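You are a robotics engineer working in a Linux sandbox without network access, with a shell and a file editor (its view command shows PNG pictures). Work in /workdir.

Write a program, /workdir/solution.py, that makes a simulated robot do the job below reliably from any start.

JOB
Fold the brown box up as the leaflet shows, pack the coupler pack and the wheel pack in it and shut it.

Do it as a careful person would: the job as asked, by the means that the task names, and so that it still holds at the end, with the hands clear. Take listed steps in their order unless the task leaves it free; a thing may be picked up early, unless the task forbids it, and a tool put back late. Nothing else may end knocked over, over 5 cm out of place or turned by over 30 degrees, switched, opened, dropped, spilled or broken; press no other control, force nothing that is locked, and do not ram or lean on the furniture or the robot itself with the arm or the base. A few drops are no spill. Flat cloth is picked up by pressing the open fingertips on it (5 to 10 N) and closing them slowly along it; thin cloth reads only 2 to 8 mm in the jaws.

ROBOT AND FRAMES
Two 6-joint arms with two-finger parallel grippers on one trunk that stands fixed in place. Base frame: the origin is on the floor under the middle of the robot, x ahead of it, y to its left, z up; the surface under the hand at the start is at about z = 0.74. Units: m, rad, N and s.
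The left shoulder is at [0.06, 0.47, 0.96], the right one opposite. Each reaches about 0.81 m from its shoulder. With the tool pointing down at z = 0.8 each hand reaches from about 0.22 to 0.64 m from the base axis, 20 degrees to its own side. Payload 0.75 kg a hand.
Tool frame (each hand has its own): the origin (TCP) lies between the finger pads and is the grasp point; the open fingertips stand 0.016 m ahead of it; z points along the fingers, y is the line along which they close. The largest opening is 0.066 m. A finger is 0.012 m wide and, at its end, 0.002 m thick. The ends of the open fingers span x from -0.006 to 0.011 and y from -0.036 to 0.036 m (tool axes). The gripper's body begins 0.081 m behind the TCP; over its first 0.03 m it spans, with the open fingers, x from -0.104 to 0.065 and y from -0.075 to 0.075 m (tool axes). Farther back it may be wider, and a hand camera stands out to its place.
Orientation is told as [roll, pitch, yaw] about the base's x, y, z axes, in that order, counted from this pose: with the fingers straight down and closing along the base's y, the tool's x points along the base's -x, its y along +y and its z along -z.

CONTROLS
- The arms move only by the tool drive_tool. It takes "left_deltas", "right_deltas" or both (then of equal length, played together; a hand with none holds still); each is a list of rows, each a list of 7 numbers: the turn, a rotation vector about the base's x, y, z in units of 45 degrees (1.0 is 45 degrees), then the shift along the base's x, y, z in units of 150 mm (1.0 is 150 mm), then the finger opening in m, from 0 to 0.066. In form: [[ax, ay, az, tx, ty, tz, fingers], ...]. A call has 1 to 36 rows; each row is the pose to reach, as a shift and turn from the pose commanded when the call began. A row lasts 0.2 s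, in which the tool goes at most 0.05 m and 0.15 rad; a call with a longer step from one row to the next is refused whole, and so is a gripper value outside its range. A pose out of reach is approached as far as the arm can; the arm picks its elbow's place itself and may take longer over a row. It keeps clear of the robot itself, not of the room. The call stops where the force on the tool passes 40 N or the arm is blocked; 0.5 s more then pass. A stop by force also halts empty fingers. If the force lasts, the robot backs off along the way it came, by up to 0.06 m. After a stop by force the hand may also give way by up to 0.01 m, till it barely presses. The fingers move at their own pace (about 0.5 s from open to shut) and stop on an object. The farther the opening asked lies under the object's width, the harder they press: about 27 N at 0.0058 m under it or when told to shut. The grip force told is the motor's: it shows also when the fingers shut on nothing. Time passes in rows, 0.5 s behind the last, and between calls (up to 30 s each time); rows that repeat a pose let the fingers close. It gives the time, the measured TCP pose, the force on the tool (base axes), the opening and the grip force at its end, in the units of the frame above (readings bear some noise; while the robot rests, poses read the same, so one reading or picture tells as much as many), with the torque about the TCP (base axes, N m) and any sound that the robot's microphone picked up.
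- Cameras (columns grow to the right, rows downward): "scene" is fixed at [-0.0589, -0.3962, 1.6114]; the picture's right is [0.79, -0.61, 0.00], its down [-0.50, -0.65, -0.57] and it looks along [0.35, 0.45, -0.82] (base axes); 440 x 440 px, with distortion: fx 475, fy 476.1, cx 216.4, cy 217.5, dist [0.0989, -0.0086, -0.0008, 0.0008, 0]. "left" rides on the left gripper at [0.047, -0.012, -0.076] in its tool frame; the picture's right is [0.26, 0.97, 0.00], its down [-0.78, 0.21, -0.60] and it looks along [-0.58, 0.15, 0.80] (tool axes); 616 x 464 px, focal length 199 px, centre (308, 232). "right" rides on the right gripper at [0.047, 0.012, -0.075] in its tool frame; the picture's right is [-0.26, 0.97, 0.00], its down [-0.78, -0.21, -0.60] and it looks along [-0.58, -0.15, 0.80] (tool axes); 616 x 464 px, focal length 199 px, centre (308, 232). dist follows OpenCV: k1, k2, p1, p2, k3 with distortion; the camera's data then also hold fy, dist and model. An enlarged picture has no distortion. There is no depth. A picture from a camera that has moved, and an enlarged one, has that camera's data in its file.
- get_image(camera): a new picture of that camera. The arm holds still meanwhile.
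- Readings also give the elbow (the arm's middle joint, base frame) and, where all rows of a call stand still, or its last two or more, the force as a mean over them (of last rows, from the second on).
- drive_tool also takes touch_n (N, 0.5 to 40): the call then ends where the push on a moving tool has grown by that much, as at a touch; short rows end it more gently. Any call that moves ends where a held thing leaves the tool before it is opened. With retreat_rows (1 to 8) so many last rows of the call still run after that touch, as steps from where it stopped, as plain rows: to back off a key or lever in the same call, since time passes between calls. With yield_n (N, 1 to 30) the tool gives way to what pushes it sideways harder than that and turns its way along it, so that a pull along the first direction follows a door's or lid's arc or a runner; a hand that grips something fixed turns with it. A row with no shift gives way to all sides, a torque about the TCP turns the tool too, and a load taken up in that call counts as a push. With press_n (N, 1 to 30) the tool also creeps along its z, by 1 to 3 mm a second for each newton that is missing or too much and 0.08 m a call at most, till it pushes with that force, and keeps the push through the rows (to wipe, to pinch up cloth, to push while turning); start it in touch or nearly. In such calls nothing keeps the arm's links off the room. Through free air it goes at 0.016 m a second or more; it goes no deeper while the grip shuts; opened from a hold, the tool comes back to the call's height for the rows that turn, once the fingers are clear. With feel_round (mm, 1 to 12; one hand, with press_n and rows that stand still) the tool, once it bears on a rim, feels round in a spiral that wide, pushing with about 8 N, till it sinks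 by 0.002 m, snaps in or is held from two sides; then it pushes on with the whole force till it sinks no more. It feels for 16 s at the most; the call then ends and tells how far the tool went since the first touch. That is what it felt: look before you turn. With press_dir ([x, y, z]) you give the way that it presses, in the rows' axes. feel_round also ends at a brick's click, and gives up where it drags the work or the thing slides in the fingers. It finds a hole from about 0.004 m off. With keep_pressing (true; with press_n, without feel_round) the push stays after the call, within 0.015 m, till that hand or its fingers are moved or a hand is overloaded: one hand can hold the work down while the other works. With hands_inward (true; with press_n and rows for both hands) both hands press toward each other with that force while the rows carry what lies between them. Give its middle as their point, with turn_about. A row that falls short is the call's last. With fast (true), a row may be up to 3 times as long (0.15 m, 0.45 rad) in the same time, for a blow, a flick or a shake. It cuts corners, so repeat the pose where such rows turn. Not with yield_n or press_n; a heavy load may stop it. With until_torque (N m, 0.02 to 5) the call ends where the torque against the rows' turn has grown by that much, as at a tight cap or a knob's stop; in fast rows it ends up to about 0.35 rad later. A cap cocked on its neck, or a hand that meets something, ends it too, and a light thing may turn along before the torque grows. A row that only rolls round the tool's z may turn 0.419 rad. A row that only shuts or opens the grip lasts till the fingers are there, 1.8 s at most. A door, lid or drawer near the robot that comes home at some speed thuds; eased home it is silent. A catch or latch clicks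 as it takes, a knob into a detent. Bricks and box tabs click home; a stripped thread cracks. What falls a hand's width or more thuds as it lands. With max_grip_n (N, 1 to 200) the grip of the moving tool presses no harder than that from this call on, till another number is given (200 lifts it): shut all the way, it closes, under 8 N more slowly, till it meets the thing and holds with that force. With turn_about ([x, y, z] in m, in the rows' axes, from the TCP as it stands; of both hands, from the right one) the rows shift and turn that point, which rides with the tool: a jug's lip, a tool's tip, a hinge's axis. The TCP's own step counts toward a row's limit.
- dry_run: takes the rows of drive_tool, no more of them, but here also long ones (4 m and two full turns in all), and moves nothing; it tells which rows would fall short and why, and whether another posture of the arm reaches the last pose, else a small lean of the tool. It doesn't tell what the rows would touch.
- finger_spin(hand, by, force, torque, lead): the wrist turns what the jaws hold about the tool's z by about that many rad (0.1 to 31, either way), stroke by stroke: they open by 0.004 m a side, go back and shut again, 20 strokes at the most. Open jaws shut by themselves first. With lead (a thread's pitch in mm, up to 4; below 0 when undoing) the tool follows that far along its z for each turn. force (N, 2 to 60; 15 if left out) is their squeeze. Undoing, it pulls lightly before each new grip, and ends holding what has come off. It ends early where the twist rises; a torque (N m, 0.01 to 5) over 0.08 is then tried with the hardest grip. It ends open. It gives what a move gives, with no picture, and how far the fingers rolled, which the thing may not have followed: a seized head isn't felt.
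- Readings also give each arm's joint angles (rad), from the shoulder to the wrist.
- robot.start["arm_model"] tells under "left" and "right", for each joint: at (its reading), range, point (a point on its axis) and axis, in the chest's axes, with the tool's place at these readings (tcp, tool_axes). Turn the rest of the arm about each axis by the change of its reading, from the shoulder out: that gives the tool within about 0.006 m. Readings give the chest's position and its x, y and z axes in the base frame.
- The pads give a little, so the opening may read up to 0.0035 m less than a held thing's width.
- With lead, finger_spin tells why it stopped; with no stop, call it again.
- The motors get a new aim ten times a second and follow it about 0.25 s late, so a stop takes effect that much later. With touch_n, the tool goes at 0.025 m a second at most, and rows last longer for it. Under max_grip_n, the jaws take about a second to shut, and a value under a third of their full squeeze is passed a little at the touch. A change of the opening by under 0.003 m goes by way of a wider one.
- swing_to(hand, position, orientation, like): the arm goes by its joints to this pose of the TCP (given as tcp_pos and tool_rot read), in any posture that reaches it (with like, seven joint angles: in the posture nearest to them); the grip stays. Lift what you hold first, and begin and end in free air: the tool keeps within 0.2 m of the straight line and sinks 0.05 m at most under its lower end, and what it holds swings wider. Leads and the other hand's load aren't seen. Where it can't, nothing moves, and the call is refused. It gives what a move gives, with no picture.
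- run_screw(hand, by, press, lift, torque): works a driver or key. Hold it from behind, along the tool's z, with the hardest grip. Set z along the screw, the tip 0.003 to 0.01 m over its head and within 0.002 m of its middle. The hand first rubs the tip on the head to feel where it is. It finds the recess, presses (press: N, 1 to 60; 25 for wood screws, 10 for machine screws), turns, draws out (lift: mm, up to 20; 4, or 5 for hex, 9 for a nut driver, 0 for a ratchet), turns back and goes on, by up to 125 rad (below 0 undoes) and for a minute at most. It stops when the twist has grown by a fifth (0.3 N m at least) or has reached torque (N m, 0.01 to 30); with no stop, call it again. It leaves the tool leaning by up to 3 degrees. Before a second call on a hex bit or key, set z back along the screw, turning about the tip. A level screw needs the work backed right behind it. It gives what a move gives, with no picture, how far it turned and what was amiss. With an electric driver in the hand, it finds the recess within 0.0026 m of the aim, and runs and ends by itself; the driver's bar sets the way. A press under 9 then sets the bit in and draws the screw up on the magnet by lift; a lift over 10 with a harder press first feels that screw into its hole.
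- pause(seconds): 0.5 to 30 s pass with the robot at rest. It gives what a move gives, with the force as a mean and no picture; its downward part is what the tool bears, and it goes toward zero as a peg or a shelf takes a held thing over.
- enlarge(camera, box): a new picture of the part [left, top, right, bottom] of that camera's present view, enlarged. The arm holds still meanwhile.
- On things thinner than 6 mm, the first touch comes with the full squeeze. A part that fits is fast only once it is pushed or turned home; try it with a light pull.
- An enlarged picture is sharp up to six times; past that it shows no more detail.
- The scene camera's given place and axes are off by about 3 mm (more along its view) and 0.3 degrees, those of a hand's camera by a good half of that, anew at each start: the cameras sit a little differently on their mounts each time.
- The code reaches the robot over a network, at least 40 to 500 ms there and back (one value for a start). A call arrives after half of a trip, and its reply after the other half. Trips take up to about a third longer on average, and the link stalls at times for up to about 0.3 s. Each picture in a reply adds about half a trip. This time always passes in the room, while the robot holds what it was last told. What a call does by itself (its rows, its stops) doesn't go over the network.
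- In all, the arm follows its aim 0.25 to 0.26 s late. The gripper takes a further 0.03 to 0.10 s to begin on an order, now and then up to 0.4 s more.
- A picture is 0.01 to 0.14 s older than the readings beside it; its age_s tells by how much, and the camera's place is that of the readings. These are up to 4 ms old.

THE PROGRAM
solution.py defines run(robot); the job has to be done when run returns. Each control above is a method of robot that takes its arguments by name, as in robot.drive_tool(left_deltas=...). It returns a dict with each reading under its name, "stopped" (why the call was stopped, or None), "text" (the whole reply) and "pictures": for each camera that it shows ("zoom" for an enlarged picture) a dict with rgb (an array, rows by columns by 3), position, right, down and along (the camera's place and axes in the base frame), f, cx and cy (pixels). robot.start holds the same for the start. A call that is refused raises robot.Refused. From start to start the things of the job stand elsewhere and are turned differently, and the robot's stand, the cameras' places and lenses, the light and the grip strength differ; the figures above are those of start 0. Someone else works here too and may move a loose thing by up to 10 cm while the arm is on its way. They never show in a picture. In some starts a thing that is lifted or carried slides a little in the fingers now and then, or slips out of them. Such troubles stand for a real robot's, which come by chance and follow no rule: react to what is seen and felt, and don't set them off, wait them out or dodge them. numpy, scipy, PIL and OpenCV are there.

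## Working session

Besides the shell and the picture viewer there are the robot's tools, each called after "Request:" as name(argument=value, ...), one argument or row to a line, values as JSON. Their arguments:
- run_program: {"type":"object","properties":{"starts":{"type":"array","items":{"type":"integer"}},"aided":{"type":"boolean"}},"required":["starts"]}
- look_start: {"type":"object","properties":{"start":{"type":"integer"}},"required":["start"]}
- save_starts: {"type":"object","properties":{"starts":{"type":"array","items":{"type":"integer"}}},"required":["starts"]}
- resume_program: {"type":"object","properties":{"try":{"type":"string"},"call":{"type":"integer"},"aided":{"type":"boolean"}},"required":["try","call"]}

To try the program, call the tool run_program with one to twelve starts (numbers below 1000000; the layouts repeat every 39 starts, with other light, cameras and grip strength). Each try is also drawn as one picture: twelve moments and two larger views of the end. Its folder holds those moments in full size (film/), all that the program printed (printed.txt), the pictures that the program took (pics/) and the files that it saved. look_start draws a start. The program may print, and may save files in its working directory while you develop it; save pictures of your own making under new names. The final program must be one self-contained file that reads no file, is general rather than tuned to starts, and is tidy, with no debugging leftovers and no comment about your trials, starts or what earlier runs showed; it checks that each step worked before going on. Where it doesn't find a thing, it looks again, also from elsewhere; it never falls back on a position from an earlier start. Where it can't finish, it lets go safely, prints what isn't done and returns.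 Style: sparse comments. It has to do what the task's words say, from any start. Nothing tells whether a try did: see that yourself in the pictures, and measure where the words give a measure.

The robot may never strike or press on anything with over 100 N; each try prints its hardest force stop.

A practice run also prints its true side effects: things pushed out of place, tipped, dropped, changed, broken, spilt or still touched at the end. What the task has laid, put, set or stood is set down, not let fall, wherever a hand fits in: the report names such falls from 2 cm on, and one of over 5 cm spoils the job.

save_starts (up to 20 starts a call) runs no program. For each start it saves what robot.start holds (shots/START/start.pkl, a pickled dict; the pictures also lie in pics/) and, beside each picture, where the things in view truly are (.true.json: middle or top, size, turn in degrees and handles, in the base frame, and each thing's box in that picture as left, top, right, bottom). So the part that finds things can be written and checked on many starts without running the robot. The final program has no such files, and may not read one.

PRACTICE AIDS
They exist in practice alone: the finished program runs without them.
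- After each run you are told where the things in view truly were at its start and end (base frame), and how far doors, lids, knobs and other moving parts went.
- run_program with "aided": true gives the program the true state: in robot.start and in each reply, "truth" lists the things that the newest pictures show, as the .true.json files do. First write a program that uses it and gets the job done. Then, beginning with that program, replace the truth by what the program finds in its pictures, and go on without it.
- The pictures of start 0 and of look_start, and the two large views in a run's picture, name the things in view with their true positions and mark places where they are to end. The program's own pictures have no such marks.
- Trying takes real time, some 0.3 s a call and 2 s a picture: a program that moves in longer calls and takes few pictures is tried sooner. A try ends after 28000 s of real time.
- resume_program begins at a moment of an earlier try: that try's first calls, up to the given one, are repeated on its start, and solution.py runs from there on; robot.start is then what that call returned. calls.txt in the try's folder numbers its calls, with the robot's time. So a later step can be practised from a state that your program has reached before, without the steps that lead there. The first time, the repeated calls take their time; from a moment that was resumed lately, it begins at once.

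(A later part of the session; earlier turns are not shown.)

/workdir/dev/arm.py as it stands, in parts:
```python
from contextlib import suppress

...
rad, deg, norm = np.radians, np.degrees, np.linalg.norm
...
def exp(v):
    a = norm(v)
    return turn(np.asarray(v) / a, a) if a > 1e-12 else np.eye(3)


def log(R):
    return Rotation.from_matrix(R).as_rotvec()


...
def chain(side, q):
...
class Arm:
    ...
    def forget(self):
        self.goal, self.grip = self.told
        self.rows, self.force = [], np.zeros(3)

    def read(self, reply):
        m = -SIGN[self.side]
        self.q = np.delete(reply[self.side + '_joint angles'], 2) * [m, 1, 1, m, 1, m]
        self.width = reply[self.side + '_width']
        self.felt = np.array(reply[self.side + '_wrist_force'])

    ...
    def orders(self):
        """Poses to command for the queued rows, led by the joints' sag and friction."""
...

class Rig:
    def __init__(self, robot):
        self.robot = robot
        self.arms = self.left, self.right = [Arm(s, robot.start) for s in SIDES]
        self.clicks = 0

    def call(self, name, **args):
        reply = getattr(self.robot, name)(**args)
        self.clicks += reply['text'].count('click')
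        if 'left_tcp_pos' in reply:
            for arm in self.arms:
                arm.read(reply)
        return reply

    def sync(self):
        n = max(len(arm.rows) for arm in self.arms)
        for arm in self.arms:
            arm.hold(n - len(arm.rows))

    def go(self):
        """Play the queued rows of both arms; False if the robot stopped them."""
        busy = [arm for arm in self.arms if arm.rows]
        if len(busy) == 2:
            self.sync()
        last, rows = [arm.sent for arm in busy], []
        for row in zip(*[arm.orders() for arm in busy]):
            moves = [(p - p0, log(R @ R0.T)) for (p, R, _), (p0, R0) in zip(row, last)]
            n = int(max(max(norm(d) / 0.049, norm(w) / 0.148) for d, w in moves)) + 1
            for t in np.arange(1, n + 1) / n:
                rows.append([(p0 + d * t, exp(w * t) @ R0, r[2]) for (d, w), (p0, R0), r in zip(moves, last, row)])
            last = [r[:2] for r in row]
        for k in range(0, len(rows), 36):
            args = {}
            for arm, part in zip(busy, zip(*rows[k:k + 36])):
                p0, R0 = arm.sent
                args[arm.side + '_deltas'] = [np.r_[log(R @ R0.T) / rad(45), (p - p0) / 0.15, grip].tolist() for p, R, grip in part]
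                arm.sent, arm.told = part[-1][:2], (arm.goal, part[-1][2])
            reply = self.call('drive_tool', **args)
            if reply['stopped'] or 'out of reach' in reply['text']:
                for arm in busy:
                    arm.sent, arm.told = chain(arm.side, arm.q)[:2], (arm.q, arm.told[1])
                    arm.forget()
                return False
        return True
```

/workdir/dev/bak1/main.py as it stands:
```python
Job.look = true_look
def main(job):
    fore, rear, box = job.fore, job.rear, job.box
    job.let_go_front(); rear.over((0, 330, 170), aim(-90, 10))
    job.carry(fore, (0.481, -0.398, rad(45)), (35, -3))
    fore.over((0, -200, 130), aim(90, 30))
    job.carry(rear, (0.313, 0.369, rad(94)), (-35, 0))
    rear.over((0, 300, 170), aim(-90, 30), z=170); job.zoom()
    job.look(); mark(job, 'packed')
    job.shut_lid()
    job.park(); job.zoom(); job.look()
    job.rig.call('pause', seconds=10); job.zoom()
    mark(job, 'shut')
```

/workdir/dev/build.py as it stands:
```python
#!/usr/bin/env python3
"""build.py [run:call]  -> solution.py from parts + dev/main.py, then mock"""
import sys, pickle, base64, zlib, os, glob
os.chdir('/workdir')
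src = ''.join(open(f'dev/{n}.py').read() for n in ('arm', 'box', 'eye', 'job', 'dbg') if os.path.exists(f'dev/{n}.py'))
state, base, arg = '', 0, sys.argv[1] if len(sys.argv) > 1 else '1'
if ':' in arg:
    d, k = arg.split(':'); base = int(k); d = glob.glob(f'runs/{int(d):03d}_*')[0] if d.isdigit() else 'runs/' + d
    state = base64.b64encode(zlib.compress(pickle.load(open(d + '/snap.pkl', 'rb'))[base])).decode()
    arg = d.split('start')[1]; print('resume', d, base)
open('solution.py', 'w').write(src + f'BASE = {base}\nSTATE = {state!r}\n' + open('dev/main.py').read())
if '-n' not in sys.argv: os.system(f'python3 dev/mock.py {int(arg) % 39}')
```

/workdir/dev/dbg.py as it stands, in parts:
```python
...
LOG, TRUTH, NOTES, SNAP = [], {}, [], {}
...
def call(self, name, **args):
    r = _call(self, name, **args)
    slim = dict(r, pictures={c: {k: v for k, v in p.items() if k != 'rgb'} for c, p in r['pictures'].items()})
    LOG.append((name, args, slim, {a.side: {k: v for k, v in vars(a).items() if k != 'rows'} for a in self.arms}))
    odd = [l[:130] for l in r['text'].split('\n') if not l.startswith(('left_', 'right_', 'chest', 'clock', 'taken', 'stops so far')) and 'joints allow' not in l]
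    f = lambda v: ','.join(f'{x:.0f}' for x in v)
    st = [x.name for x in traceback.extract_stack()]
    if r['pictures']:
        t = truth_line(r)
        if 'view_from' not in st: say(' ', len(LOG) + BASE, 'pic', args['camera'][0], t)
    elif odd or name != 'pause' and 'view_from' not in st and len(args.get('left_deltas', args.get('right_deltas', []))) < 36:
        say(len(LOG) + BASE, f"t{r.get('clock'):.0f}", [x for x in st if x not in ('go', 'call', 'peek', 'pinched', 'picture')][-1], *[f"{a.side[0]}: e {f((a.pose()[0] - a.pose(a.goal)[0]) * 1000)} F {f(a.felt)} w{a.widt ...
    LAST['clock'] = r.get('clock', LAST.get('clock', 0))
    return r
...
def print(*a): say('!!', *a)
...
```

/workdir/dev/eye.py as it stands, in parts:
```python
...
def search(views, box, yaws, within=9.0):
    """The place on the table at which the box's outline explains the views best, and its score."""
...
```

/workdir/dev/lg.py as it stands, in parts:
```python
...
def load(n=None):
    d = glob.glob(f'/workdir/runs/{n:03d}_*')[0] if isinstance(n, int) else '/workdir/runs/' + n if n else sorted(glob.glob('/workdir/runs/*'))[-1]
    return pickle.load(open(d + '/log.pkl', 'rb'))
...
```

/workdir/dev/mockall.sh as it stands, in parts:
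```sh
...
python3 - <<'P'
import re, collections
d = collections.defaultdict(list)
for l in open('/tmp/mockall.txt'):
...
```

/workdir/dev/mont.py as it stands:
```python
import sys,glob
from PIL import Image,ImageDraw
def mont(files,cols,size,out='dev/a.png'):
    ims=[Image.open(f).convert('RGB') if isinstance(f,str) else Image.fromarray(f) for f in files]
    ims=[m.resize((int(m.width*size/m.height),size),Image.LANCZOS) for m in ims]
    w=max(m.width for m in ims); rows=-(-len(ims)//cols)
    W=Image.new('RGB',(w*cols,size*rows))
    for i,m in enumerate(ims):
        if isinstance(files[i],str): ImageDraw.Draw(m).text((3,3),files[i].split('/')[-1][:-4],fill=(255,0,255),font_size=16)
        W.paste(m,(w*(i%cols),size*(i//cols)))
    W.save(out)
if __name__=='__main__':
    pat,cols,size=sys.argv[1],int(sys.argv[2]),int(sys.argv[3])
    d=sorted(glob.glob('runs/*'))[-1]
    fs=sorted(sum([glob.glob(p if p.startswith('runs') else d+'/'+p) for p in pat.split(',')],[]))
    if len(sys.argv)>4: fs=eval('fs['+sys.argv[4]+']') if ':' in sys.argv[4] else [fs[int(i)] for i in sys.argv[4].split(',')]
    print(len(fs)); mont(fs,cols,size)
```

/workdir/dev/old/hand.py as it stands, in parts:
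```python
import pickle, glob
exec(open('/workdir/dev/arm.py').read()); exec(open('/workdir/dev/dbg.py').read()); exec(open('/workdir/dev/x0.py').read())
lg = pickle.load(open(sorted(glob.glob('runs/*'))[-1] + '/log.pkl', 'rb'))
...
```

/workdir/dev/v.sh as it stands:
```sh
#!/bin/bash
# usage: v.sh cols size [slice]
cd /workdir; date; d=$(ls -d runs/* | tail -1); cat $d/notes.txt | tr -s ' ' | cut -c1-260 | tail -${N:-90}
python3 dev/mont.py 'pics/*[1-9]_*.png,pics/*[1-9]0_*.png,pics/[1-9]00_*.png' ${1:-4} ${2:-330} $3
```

```bash
cd /workdir; python3 - <<'EOF'
import pickle
L = pickle.load(open('runs/047_start1/log.pkl','rb')); print(repr(L[-1][2]['stopped']))
L = pickle.load(open('runs/046_start1/log.pkl','rb')); print(repr(L[102][2]['stopped']))
s = open('dev/arm.py').read()
s = s.replace("from contextlib", "import re\nfrom contextlib")
s = s[:s.index("    def go(self):")] + '''    def go(self):
        """Play the queued rows of both arms; False if the robot stopped them. Card that leaves the jaws is no reason to stop."""
        self.sync()
        rows, slips = list(zip(*[arm.orders() for arm in self.arms])), 0
        while rows:
            rows, args = in_short_steps([arm.sent for arm in self.arms], rows), {}
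            for arm, part in zip(self.arms, zip(*rows[:36])):
                p0, R0 = arm.sent
                args[arm.side + '_deltas'] = [np.r_[log(R @ R0.T) / rad(45), (p - p0) / 0.15, grip].tolist() for p, R, grip in part]
                arm.sent, arm.told = part[-1][:2], (arm.goal, part[-1][2])
            reply, played = self.call('drive_tool', **args), 36
            if reply['stopped'] or 'out of reach' in reply['text']:
                for arm in self.arms:
                    arm.sent = chain(arm.side, arm.q)[:2]
                slip, slips = re.search(r'row (\\d+).*left the tool', reply['text']), slips + 1
                if not slip or slips > 5:
                    for arm in self.arms:
                        arm.told = arm.q, arm.told[1]
                        arm.forget()
                    return False
                played = int(slip[1]) - 1
            rows = rows[played:]
        return True
'''
s = s.replace('''class Rig:''', '''def in_short_steps(last, rows):
    out = []
    for row in rows:
        moves = [(new[0] - old[0], log(new[1] @ old[1].T)) for new, old in zip(row, last)]
        n = int(max(max(norm(d) / 0.049, norm(w) / 0.148) for d, w in moves)) + 1
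        for t in np.arange(1, n + 1) / n:
            out.append([(old[0] + d * t, exp(w * t) @ old[1], new[2]) for (d, w), old, new in zip(moves, last, row)])
        last = row
    return out


class Rig:''').replace("self.arms = self.left, self.right = [", "self.arms = [")
open('dev/arm.py', 'w').write(s)
s = open('dev/dbg.py').read()
s = s.replace("for a in self.arms if a.side + '_deltas' in args]", "for a in self.arms if a.side + '_deltas' in args and (abs(np.array(args[a.side + '_deltas'])[:, :6]).max() > 1e-6 or len(LOG) > 1 and LOG[-2][3][a.side]['told'][1] != a.told[1])]")
open('dev/dbg.py', 'w').write(s)
EOF
python3 dev/build.py 046_start1:136
```

```text
'stopped in row 4 (right hand): the held thing left the tool; the commanded pose is now the measured one'
'stopped in row 7 (left hand): the force on the tool passed its limit at 48 N (the readings are from after the stop); the commanded pose is now the measured one'
roll_front:956 hands -4@4/5
roll_front:961 hands -3@0/1
 mock 33 s
resume runs/046_start1 136
```

Request:
resume_program(
  try="046_start1",
  call=136,
  aided=true,
)

```text
start 1: the program ran to its end; ended at 411 s after 30 calls; force stops 0; side effects: spares box is still touched; spares box front is still touched; spares box inner is still touched; picture: runs/048_start1/film.png
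truly, at the start (base frame, m): brown box middle [0.357, -0.009, 0.741], turned -8.0 degrees; coupler pack middle [0.313, 0.369, 0.748], turned 94.0 degrees; brown box inside top [0.357, -0.008, 0.743], turned -8.0 degrees; wheel pack middle [0.481, -0.398, 0.748], turned 45.0 degrees; brown box inner wall middle [0.337, -0.16, 0.741], turned to -0.0 degrees (shut 90.0, open 0.0); brown box right front ear middle [0.465, -0.12, 0.741], turned to -0.0 degrees (shut 90.0, open 0.0); brown box wall top middle [0.34, -0.132, 0.741], turned to -0.0 degrees (shut 90.0, open 0.0); brown box front wall middle [0.344, -0.103, 0.741], turned to -0.0 degrees (shut 90.0, open 0.0); brown box back wall middle [0.37, 0.084, 0.741], turned to -0.0 degrees (shut 90.0, open 0.0); brown box lid middle [0.382, 0.173, 0.741], turned to -0.0 degrees (shut 90.0, open 0.0); brown box right side middle [0.478, -0.026, 0.741], turned to 0.0 degrees (shut 90.0, open 0.0); brown box left back ear middle [0.249, 0.1, 0.741], turned to 0.0 degrees (shut 90.0, open 0.0); brown box left lid wing middle [0.272, 0.191, 0.741], turned to 0.0 degrees (shut 90.0, open 0.0); brown box left front ear middle [0.223, -0.087, 0.741], turned to -0.0 degrees (shut 90.0, open 0.0); brown box lid flap middle [0.393, 0.257, 0.741], turned to 0.0 degrees (shut 90.0, open 0.0); brown box left side middle [0.236, 0.007, 0.741], turned to 0.0 degrees (shut 90.0, open 0.0)
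truly, at the end (base frame, m): brown box middle [0.382, -0.013, 0.742], turned -5.0 degrees; coupler pack middle [0.313, 0.369, 0.748], turned 94.0 degrees; brown box inside top [0.382, -0.011, 0.743], turned -5.0 degrees; wheel pack middle [0.481, -0.398, 0.748], turned 45.0 degrees; brown box inner wall middle [0.377, -0.075, 0.77], turned to 106.3 degrees (shut 90.0, open 0.0); brown box front wall middle [0.376, -0.082, 0.767], turned to 89.8 degrees (shut 90.0, open 0.0); brown box wall top middle [0.376, -0.078, 0.794], turned to 73.9 degrees (shut 90.0, open 0.0); brown box back wall middle [0.389, 0.082, 0.742], turned to 0.4 degrees (shut 90.0, open 0.0); brown box right front ear middle [0.443, -0.084, 0.767], turned to 89.6 degrees (shut 90.0, open 0.0); brown box left back ear middle [0.319, 0.059, 0.767], turned to 88.2 degrees (shut 90.0, open 0.0); brown box left front ear middle [0.309, -0.073, 0.767], turned to 89.6 degrees (shut 90.0, open 0.0); brown box right back ear middle [0.455, 0.048, 0.767], turned to 88.8 degrees (shut 90.0, open 0.0); brown box left side middle [0.286, -0.005, 0.767], turned to 90.0 degrees (shut 90.0, open 0.0); brown box right side middle [0.478, -0.02, 0.767], turned to 89.9 degrees (shut 90.0, open 0.0); brown box lid middle [0.397, 0.171, 0.742], turned to -0.3 degrees (shut 90.0, open 0.0); brown box left lid wing middle [0.286, 0.183, 0.742], turned to 0.3 degrees (shut 90.0, open 0.0)
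truly, parts that move: brown box inner wall turns from 90 (shut) to 0 (open) degrees: -0 at the start, -0 to 109.5 on the way, 106.3 at the end; brown box right front ear turns from 90 (shut) to 0 (open) degrees: -0 at the start, -0 to 92.2 on the way, 89.6 at the end; brown box wall top turns from 90 (shut) to 0 (open) degrees: -0 at the start, -0 to 97.2 on the way, 73.9 at the end; brown box front wall turns from 90 (shut) to 0 (open) degrees: -0 at the start, -0 to 90.5 on the way, 89.8 at the end; brown box back wall turns from 90 (shut) to 0 (open) degrees: -0 at the start, -0.1 to 0.5 on the way, 0.4 at the end; brown box lid turns from 90 (shut) to 0 (open) degrees: -0 at the start, -0.6 to -0 on the way, -0.3 at the end; brown box right side turns from 90 (shut) to 0 (open) degrees: 0 at the start, 0 to 90 on the way, 89.9 at the end; brown box left back ear turns from 90 (shut) to 0 (open) degrees: 0 at the start, 0 to 88.3 on the way, 88.2 at the end
```

```bash
cd /workdir; dev/v.sh 4 260 2:10
```

```text
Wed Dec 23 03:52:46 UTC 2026
137 t384 roll_front l: e 0,-1,-1 F 2,-3,16 w19.7/0 r: e -2,-2,-1 F 4,4,-1 w66.0/0
139 t393 roll_front r: e 3,4,6 F -2,-4,6 w66.0/0
 140 pic r 383 -10 -4.4 fs=86 ns=88 ffe=92 nfe=90 front=90 top=52 inner=33
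141 t394 roll_front r: e 3,1,4 F -4,-6,5 w48.1/1
 142 pic r 383 -10 -4.3 ffe=89 front=87 top=65
143 t396 roll_front r: e 2,1,3 F -4,-6,6 w41.5/0
 144 pic r 383 -10 -4.3 fs=89 top=85 inner=34
145 t398 roll_front r: e -2,0,-3 F 0,-0,6 w30.9/1
 146 pic r 383 -10 -4.4 fs=90 ns=90 front=89 top=97 inner=56
147 t399 roll_front r: e -2,0,-3 F -3,-3,6 w30.9/1
 148 pic r 383 -10 -4.4 inner=58
149 t400 roll_front r: e -1,3,-1 F 8,14,-10 w8.5/30
 150 pic r 383 -11 -4.3 front=90 top=71 inner=109
151 t401 main r: e 1,1,1 F 7,11,-7 w12.9/1
 152 pic r 383 -11 -4.3 top=70
153 t403 main r: e 0,2,1 F 7,12,-2 w8.5/30
 154 pic r 383 -12 -4.5 
[ 0.2 -62.9 14.7] 70.6
155 t404 main r: e 1,2,2 F 4,6,-8 w12.1/1
 156 pic r 383 -12 -4.5 
157 t406 main r: e 1,2,3 F 2,6,-3 w8.5/30
 158 pic r 382 -12 -4.6 
[ 0.3 -63.1 16.2] 70.6
159 t407 main r: e 0,1,3 F -1,2,-6 w12.1/1
 160 pic r 382 -12 -4.8 
161 t408 main r: e -0,1,3 F 4,9,-3 w8.5/30
 162 pic r 382 -12 -4.5 
[ -0.5 -64.1 16.1] 70.6
163 t410 main r: e 2,1,4 F 6,8,-5 w11.6/0
 164 pic r 382 -12 -4.5 top=73 inner=106
165 t411 main r: e 1,0,4 F 0,2,-2 w8.7/30
 166 pic r 382 -13 -4.5 top=74
[ 1.3 -64.2 17.2] 73.9
## DONE
8
```

```bash
cd /workdir && ls dev runs | head -120 && wc -l dev/*.py && cat dev/main.py && cat dev/build.py
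```

```text
dev:
a.png
arm.py
b.png
bak1
box.py
build.py
cal.pkl
cal.py
cal2.py
cal3.py
dbg.py
eye.py
fing.py
geo.py
job.py
kin.py
leaf.pkl
lg.py
lib0.py
main.py
mock.py
mockall.sh
mont.py
n.sh
old
ov.py
ov0.png
ov12.png
ov24.png
ov36.png
t1.py
t2.py
t3.py
t4.py
t5.py
top.py
v.sh
w.sh
x0.py

runs:
003_start8
004_start8
005_start1
005_start8
006_start8
007_start8
008_start1
009_start1
010_start1
011_start1
012_start1
013_start1
014_start1
015_start1
016_start1
017_start1
018_start1
019_start1
020_start1
021_start1
022_start1
023_start1
024_start1
025_start1
026_start1
027_start1
028_start1
029_start1
030_start1
031_start1
032_start1
033_start1
034_start1
035_start1
036_start1
037_start1
038_start1
039_start1
040_start1
041_start1
042_start1
043_start1
044_start1
045_start12
045_start15
045_start16
045_start17
045_start2
045_start3
045_start31
046_start1
046_start15
046_start16
046_start2
047_start1
048_start1
  233 dev/arm.py
  153 dev/box.py
   12 dev/build.py
   63 dev/cal.py
   32 dev/cal2.py
   35 dev/cal3.py
  111 dev/dbg.py
  297 dev/eye.py
   21 dev/fing.py
   30 dev/geo.py
  540 dev/job.py
   46 dev/kin.py
   23 dev/lg.py
   82 dev/lib0.py
    7 dev/main.py
   70 dev/mock.py
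   17 dev/mont.py
   14 dev/ov.py
   32 dev/t1.py
   23 dev/t2.py
   14 dev/t3.py
   12 dev/t4.py
    8 dev/t5.py
   25 dev/top.py
   31 dev/x0.py
 1931 total
PEEK = True
def main(job):
    job.roll_front(); h = job.fore
    for k in range(4):
        h.hold(3, grip=h.arm.width / MM + 3.5); job.peek(h)
        h.hold(3, grip=0); job.peek(h)
        say(h.pose()[0], LAST['box'].angle['top'] if 'box' in LAST else 0)
#!/usr/bin/env python3
"""build.py [run:call]  -> solution.py from parts + dev/main.py, then mock"""
import sys, pickle, base64, zlib, os, glob
os.chdir('/workdir')
src = ''.join(open(f'dev/{n}.py').read() for n in ('arm', 'box', 'eye', 'job', 'dbg') if os.path.exists(f'dev/{n}.py'))
state, base, arg = '', 0, sys.argv[1] if len(sys.argv) > 1 else '1'
if ':' in arg:
    d, k = arg.split(':'); base = int(k); d = glob.glob(f'runs/{int(d):03d}_*')[0] if d.isdigit() else 'runs/' + d
    state = base64.b64encode(zlib.compress(pickle.load(open(d + '/snap.pkl', 'rb'))[base])).decode()
    arg = d.split('start')[1]; print('resume', d, base)
open('solution.py', 'w').write(src + f'BASE = {base}\nSTATE = {state!r}\n' + open('dev/main.py').read())
if '-n' not in sys.argv: os.system(f'python3 dev/mock.py {int(arg) % 39}')
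```

```bash
cd /workdir && cat dev/arm.py dev/box.py
```

```text
import re
from contextlib import suppress

import cv2
import numpy as np
from scipy.spatial.transform import Rotation

SIDES = ('left', 'right')
SIGN = {'left': 1.0, 'right': -1.0}
X, Y, Z = np.eye(3)
DOWN = np.diag([-1.0, 1.0, -1.0])
MM = 1e-3
OPEN = 0.066
rad, deg, norm = np.radians, np.degrees, np.linalg.norm

AXES = (Z, Y, Y, Z, Y, Z)
LINKS = np.array([[0, 0, 0], [0.0595, 0, 0.3], [0, 0, 0.2], [0, 0, 0.1], [0, 0, 0.1048], [0, 0, 0.095]])
UPPER, FORE, HAND, KINK = np.hypot(0.0595, 0.3), 0.3, 0.1998, np.arctan2(0.0595, 0.3)
LOW = np.array([-3.0, -1.75, 0.52, -3.0, -1.78, -3.0])
HIGH = np.array([3.0, 1.2, 2.95, 3.0, 2.15, 3.0])
TIP = np.array([0.004, 0, 0.016])
SAG = np.array([0, 3.95, 2.5, 5.0, 10.0, 0]) * 1e-3
STICK = np.array([3.0, 7.0, 4.0, 4.5, 4.5, 3.0]) * 1e-3
STICK_LOAD = np.array([0, 1.9, 1.6, 0, 3.5, 0]) * 1e-3
SOFT = np.array([6.0, 3.8, 4.4, 25.0, 25.0, 25.0]) * 1e-3

OFFSET, FLEX, SHIFT, SQUINT = slice(0, 6), slice(6, 12), slice(12, 15), slice(15, 18)
NOMINAL = np.eye(18)[8] * 0.004
SPREAD = np.array([15, 10, 15, 50, 35, 50, 1, 1, 2, 4, 3, 1, 5, 5, 2, 3, 3, 3]) * 1e-3


class Trouble(Exception):
    pass


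def turn(axis, a):
    x, y, z = axis
    K = np.array([[0, -z, y], [z, 0, -x], [-y, x, 0]])
    return np.eye(3) + np.sin(a) * K + (1 - np.cos(a)) * K @ K


def exp(v):
    a = norm(v)
    return turn(np.asarray(v) / a, a) if a > 1e-12 else np.eye(3)


def log(R):
    return Rotation.from_matrix(R).as_rotvec()


def wrap(a):
    return (a + np.pi) % (2 * np.pi) - np.pi


def aim(heading, lean, roll=0.0):
    """Tool axes for fingers leaning from straight down toward a heading; degrees."""
    return turn(Z, rad(heading)) @ turn(Y, rad(-lean)) @ turn(Z, rad(roll)) @ DOWN


def shoulder(side):
    return np.array([0.06, 0.47 * SIGN[side], 0.96])


def chain(side, q):
    p, R, points, axes = shoulder(side), np.eye(3), [], []
    for axis, a, link in zip(AXES, q, LINKS):
        points.append(p)
        axes.append(R @ axis)
        R = R @ turn(axis, a)
        p = p + R @ link
    return p, R, np.array(points), np.array(axes)


def gravity(side, q):
    _, R, P, A = chain(side, q)
    mass = np.array([0, 0.8, 0.32, 0.41, 0.12, 0.65])
    at = np.array([P[0], (P[1] + 2 * P[2]) / 3, (P[2] + P[3]) / 2, (P[3] + P[4]) / 2, (P[4] + P[5]) / 2, P[5] - 0.01 * R[:, 0]])
    lever = np.cumsum((mass[:, None] * at)[::-1], 0)[::-1] - np.cumsum(mass[::-1])[::-1, None] * P
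    return 9.81 * (A[:, 1] * lever[:, 0] - A[:, 0] * lever[:, 1])


def postures(side, p, R):
    w = p - HAND * R[:, 2] - shoulder(side)
    c = (w @ w - UPPER ** 2 - FORE ** 2) / (2 * UPPER * FORE)
    if abs(c) > 1:
        return []
    bend = np.arccos(c)
    waist = np.arctan2(w[1], w[0])
    lift = np.arctan2(np.hypot(w[0], w[1]), w[2]) - np.arctan2(FORE * np.sin(bend), UPPER + FORE * c)
    M = (turn(Z, waist) @ turn(Y, lift + bend)).T @ R
    a, b, c = np.arctan2(M[1, 2], M[0, 2]), np.arccos(np.clip(M[2, 2], -1, 1)), np.arctan2(M[2, 1], -M[2, 0])
    both = [np.array([waist, lift - KINK, bend + KINK, *w]) for w in ((a, b, c), (wrap(a + np.pi), -b, wrap(c + np.pi)))]
    return [q for q in both if np.all(q > LOW) and np.all(q < HIGH)]


class Arm:
    """One arm: its calibration, what it was last told, and the rows queued for it."""

    def __init__(self, side, reply):
        self.side = side
        self.model, self.mount = NOMINAL, np.zeros(3)
        self.read(reply)
        self.sent = chain(side, self.q - SAG * gravity(side, self.q))[:2]
        self.told, self.way = (self.q, float(np.clip(self.width, 0, OPEN))), np.zeros(6)
        self.forget()

    def forget(self):
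        self.goal, self.grip = self.told
        self.rows, self.force = [], np.zeros(3)

    def read(self, reply):
        m = -SIGN[self.side]
        self.q = np.delete(reply[self.side + '_joint angles'], 2) * [m, 1, 1, m, 1, m]
        self.width = reply[self.side + '_width']
        self.felt = np.array(reply[self.side + '_wrist_force'])

    def unread(self, q):
        return self.model[OFFSET] + self.model[FLEX] * gravity(self.side, q)

    def pose(self, q=None):
        """True place of the point between the fingertips, and the tool's axes."""
        q = self.q if q is None else q
        p, R = chain(self.side, q + self.unread(q))[:2]
        return p + self.model[SHIFT] + R @ TIP, R

    def trim(self):
        """After a free move: what is left over shows how far the command is from where it was thought."""
        (p, R), (p0, R0) = chain(self.side, self.q)[:2], chain(self.side, self.goal)[:2]
        share = 0.5 if norm(p - p0) < 0.008 else 1.0
        self.sent = self.sent[0] + share * (p - p0), exp(share * log(R @ R0.T)) @ self.sent[1]

    def options(self, p, R):
        return [q - self.unread(q) for q in postures(self.side, p - R @ TIP - self.model[SHIFT], R)]

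    def solve(self, p, R, bend=0):
        found = [q for q in self.options(p, R) if q[4] * bend >= 0]
        if not found:
            raise Trouble(f'the {self.side} hand cannot reach {np.round(p, 3)}')
        return min(found, key=lambda q: norm(q - self.goal))

    def add(self, q):
        self.rows.append((q, self.grip, self.force))
        self.goal = q

    def hold(self, n=1, grip=None, force=None):
        self.grip = self.grip if grip is None else grip
        self.force = self.force if force is None else np.array(force, float)
        for _ in range(n):
            self.add(self.goal)
        return self

    def line(self, p, R, step):
        p0, R0 = self.pose(self.goal)
        spin = np.zeros(3) if R is None else log(R @ R0.T)
        n = int(max(norm(p - p0) / step, norm(spin) / 0.12)) + 1
        for t in np.arange(1, n + 1) / n:
            self.add(self.solve(p0 + (p - p0) * t, exp(spin * t) @ R0))
        return self

    def swing(self, p, R):
        q0, q1 = self.goal, self.solve(p, R, 1)
        n = int(np.max(abs(q1 - q0) / [0.07, 0.07, 0.09, 0.2, 0.12, 0.25])) + 1
        for t in np.arange(1, n + 1) / n:
            self.add(q0 + (q1 - q0) * t)
        return self

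    def orders(self):
        """Poses to command for the queued rows, led by the joints' sag and friction."""
        out, last = [], self.told[0]
        for q, grip, force in self.rows:
            self.way = np.clip(self.way + (q - last) / 0.002, -1, 1)
            last = q
            g = gravity(self.side, q)
            p, R, P, A = chain(self.side, q)
            push = SOFT * (np.cross(A, p + R @ TIP - P) @ force)
            out.append((*chain(self.side, q - SAG * g + self.way * (STICK + STICK_LOAD * abs(g)) + push)[:2], grip))
        self.rows = []
        return out


def in_short_steps(last, rows):
    out = []
    for row in rows:
        moves = [(new[0] - old[0], log(new[1] @ old[1].T)) for new, old in zip(row, last)]
        n = int(max(max(norm(d) / 0.049, norm(w) / 0.148) for d, w in moves)) + 1
        for t in np.arange(1, n + 1) / n:
            out.append([(old[0] + d * t, exp(w * t) @ old[1], new[2]) for (d, w), old, new in zip(moves, last, row)])
        last = row
    return out


class Rig:
    def __init__(self, robot):
        self.robot = robot
        self.arms = [Arm(s, robot.start) for s in SIDES]
        self.clicks = 0

    def call(self, name, **args):
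        reply = getattr(self.robot, name)(**args)
        self.clicks += reply['text'].count('click')
        if 'left_tcp_pos' in reply:
            for arm in self.arms:
                arm.read(reply)
        return reply

    def sync(self):
        n = max(len(arm.rows) for arm in self.arms)
        for arm in self.arms:
            arm.hold(n - len(arm.rows))

    def go(self):
        """Play the queued rows of both arms; False if the robot stopped them. Card that leaves the jaws is no reason to stop."""
        self.sync()
        rows, slips = list(zip(*[arm.orders() for arm in self.arms])), 0
        while rows:
            rows, args = in_short_steps([arm.sent for arm in self.arms], rows), {}
            for arm, part in zip(self.arms, zip(*rows[:36])):
                p0, R0 = arm.sent
                args[arm.side + '_deltas'] = [np.r_[log(R @ R0.T) / rad(45), (p - p0) / 0.15, grip].tolist() for p, R, grip in part]
                arm.sent, arm.told = part[-1][:2], (arm.goal, part[-1][2])
            reply, played = self.call('drive_tool', **args), 36
            if reply['stopped'] or 'out of reach' in reply['text']:
                for arm in self.arms:
                    arm.sent = chain(arm.side, arm.q)[:2]
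                slip, slips = re.search(r'row (\d+).*left the tool', reply['text']), slips + 1
                if not slip or slips > 5:
                    for arm in self.arms:
                        arm.told = arm.q, arm.told[1]
                        arm.forget()
                    return False
                played = int(slip[1]) - 1
            rows = rows[played:]
        return True


TABLE = 0.74
SIDE_U, EAR_V, FRONT_V, BACK_V, LID_V, WING_U, FLAP_V = 96.6, 65.7, -69.2, 69.1, 120.1, 92.0, 248.1


def both_halves(half):
    return half + [(-u, v) for u, v in half[::-1]]


def cut_blank():
    """name: (parent, point on the crease, outward direction, outline); mm, v toward the lid."""
    panels = {
        'floor': (None, (0, 0), (1, 0), both_halves([(SIDE_U, FRONT_V), (SIDE_U, BACK_V)])),
        'front': ('floor', (0, FRONT_V), (0, -1), both_halves([(97.5, -120.2), (97.5, FRONT_V)])),
        'top': ('front', (0, -120.2), (0, -1), both_halves([(93.2, -126.9), (93.5, -120.2)])),
        'inner': ('top', (0, -126.9), (0, -1),
                  both_halves([(37, -174), (37, -177), (70, -177), (70, -174), (91, -174), (93.2, -126.9)])),
        'back': ('floor', (0, BACK_V), (0, 1), both_halves([(96.3, BACK_V), (96.3, LID_V)])),
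        'lid': ('back', (0, LID_V), (0, 1), both_halves([(WING_U, LID_V), (WING_U, FLAP_V)])),
        'flap': ('lid', (0, FLAP_V), (0, 1), both_halves([(86.5, FLAP_V), (75, 290)])),
    }
    for s, name in ((1, 'far'), (-1, 'near')):
        def flip(points, e=1):
            return [(s * u, e * v) for u, v in points][::s * e]
        panels[name + ' side'] = ('floor', (s * SIDE_U, 0), (s, 0),
                                  flip([(SIDE_U, -EAR_V), (146.8, -EAR_V), (146.8, EAR_V), (SIDE_U, EAR_V)]))
        for e, end in ((-1, ' front ear'), (1, ' back ear')):
            panels[name + end] = (name + ' side', (0, e * EAR_V), (0, e),
                                  flip([(99.5, EAR_V), (145, EAR_V), (145, 104), (135.5, 124), (99.5, 124)], e))
        panels[name + ' wing'] = ('lid', (s * WING_U, 0), (s, 0),
                                  flip([(WING_U, 127), (104, 131), (118, 144), (134.5, 173), (134.5, 224), (WING_U, 241)]))
    return panels


PANELS = cut_blank()
CORNERS = [np.array([(*p, z) for p in panel[3] for z in (0, 3)]) * MM for panel in PANELS.values()]
FLANK = {1: 'far', -1: 'near'}


class Box:
    """Where the box lies and how far each crease is bent. Its u axis always points away from the robot."""

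    def __init__(self, x, y, yaw, mirror):
        self.place, self.mirror = np.array([x, y, yaw], float), mirror
        self.angle = dict.fromkeys(PANELS, 0.0)

    def axes(self):
        return turn(Z, self.place[2]) * [1, self.mirror, 1]

    def world(self, p):
        return np.asarray(p) * MM @ self.axes().T + [*self.place[:2], TABLE]

    def local(self, p):
        return (np.asarray(p) - [*self.place[:2], TABLE]) @ self.axes() / MM

    def tool(self, R):
        return self.axes() @ R * [1, self.mirror, 1]

    def frames(self, bent=()):
        out, angle = {None: (np.eye(3), np.zeros(3))}, {**self.angle, **dict(bent)}
        for name, (parent, at, way, _) in PANELS.items():
            R0, t0 = out[parent]
            R, at = turn((way[1], -way[0], 0), rad(angle[name])), np.array([*at, 1.5])
            out[name] = R0 @ R, t0 + R0 @ (at - R @ at)
        return out

    def placed(self):
        R, t = zip(*list(self.frames().values())[1:])
        return self.axes() @ R, self.world(t)

    def slabs(self):
        return [corners @ R.T + t for corners, R, t in zip(CORNERS, *self.placed())]

    def moved(self, place, bent=()):
        box = Box(*place, self.mirror)
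        box.angle = {**self.angle, **dict(bent)}
        return box

    def top(self):
        return (max(slab[:, 2].max() for slab in self.slabs()) - TABLE) / MM

    def clasp(self, name, spot, heading, roll, bent=()):
        """The pose of a hand that has a panel between its jaws; spot and heading as on the flat blank."""
        R, t = self.frames(bent)[name]
        return R @ [*spot, 1.5] + t, R @ aim(heading, 90, roll)


class Hand:
    """An arm steered in the box's frame, in mm."""

    def __init__(self, arm, box):
        self.arm, self.box = arm, box

    def pose(self, planned=False):
        p, R = self.arm.pose(self.arm.goal if planned else None)
        return self.box.local(p), self.box.axes().T @ R * [1, self.box.mirror, 1]

    def error(self):
        return self.pose()[0] - self.pose(True)[0]

    def follows(self, path):
        """Whether the arm can pass through these poses without changing posture."""
        try:
            q = np.array([self.arm.solve(self.box.world(p), self.box.tool(R), 1) for p, R in path])
        except Trouble:
            return False
        return np.all(abs(np.diff(q, axis=0)) < 3) and np.all(abs(q[:, 5]) < 2.85)

    def hold(self, n=1, grip=None, force=None):
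        self.arm.hold(n, grip if grip is None else min(grip * MM, OPEN), force if force is None else self.box.axes() @ force)
        return self

    def line(self, p, R=None, step=20, grip=None, force=None):
        self.hold(0, grip, force)
        self.arm.line(self.box.world(p), R if R is None else self.box.tool(R), step * MM)
        return self

    def shift(self, by, **how):
        return self.line(self.pose(True)[0] + by, **how)

    def trace(self, path, **how):
        for p, R in path:
            self.line(p, R, **how)
        return self

    def back(self, by):
        return self.shift(-by * self.pose(True)[1][:, 2])

    def rise(self, z=85):
        p = self.hold(0, force=(0, 0, 0)).pose(True)[0]
        with suppress(Trouble):
            if p[2] < z - 3:
                self.line([p[0], p[1], z])
        return self

    def over(self, p, R, grip=None, z=85):
        """Travel above the work to a point over p."""
        self.rise(z).hold(0, grip)
        self.arm.swing(self.box.world([p[0], p[1], max(z, p[2])]), self.box.tool(R))
        return self

    def press(self, p, R, force=18, grip=0):
        p = np.array(p, float)
        return self.over(p, R, grip).line(p + 10 * Z).line(p, step=4).hold(1, force=-force * Z)

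    def landed(self):
        """Take the height at which the fingers came to rest as the planned one; tells the difference."""
        p, R = self.pose(True)
        by = (self.pose()[0] - p) * Z
        self.arm.goal = self.arm.solve(self.box.world(p + by), self.box.tool(R))
        self.arm.told = self.arm.goal, self.arm.grip
        return by
```

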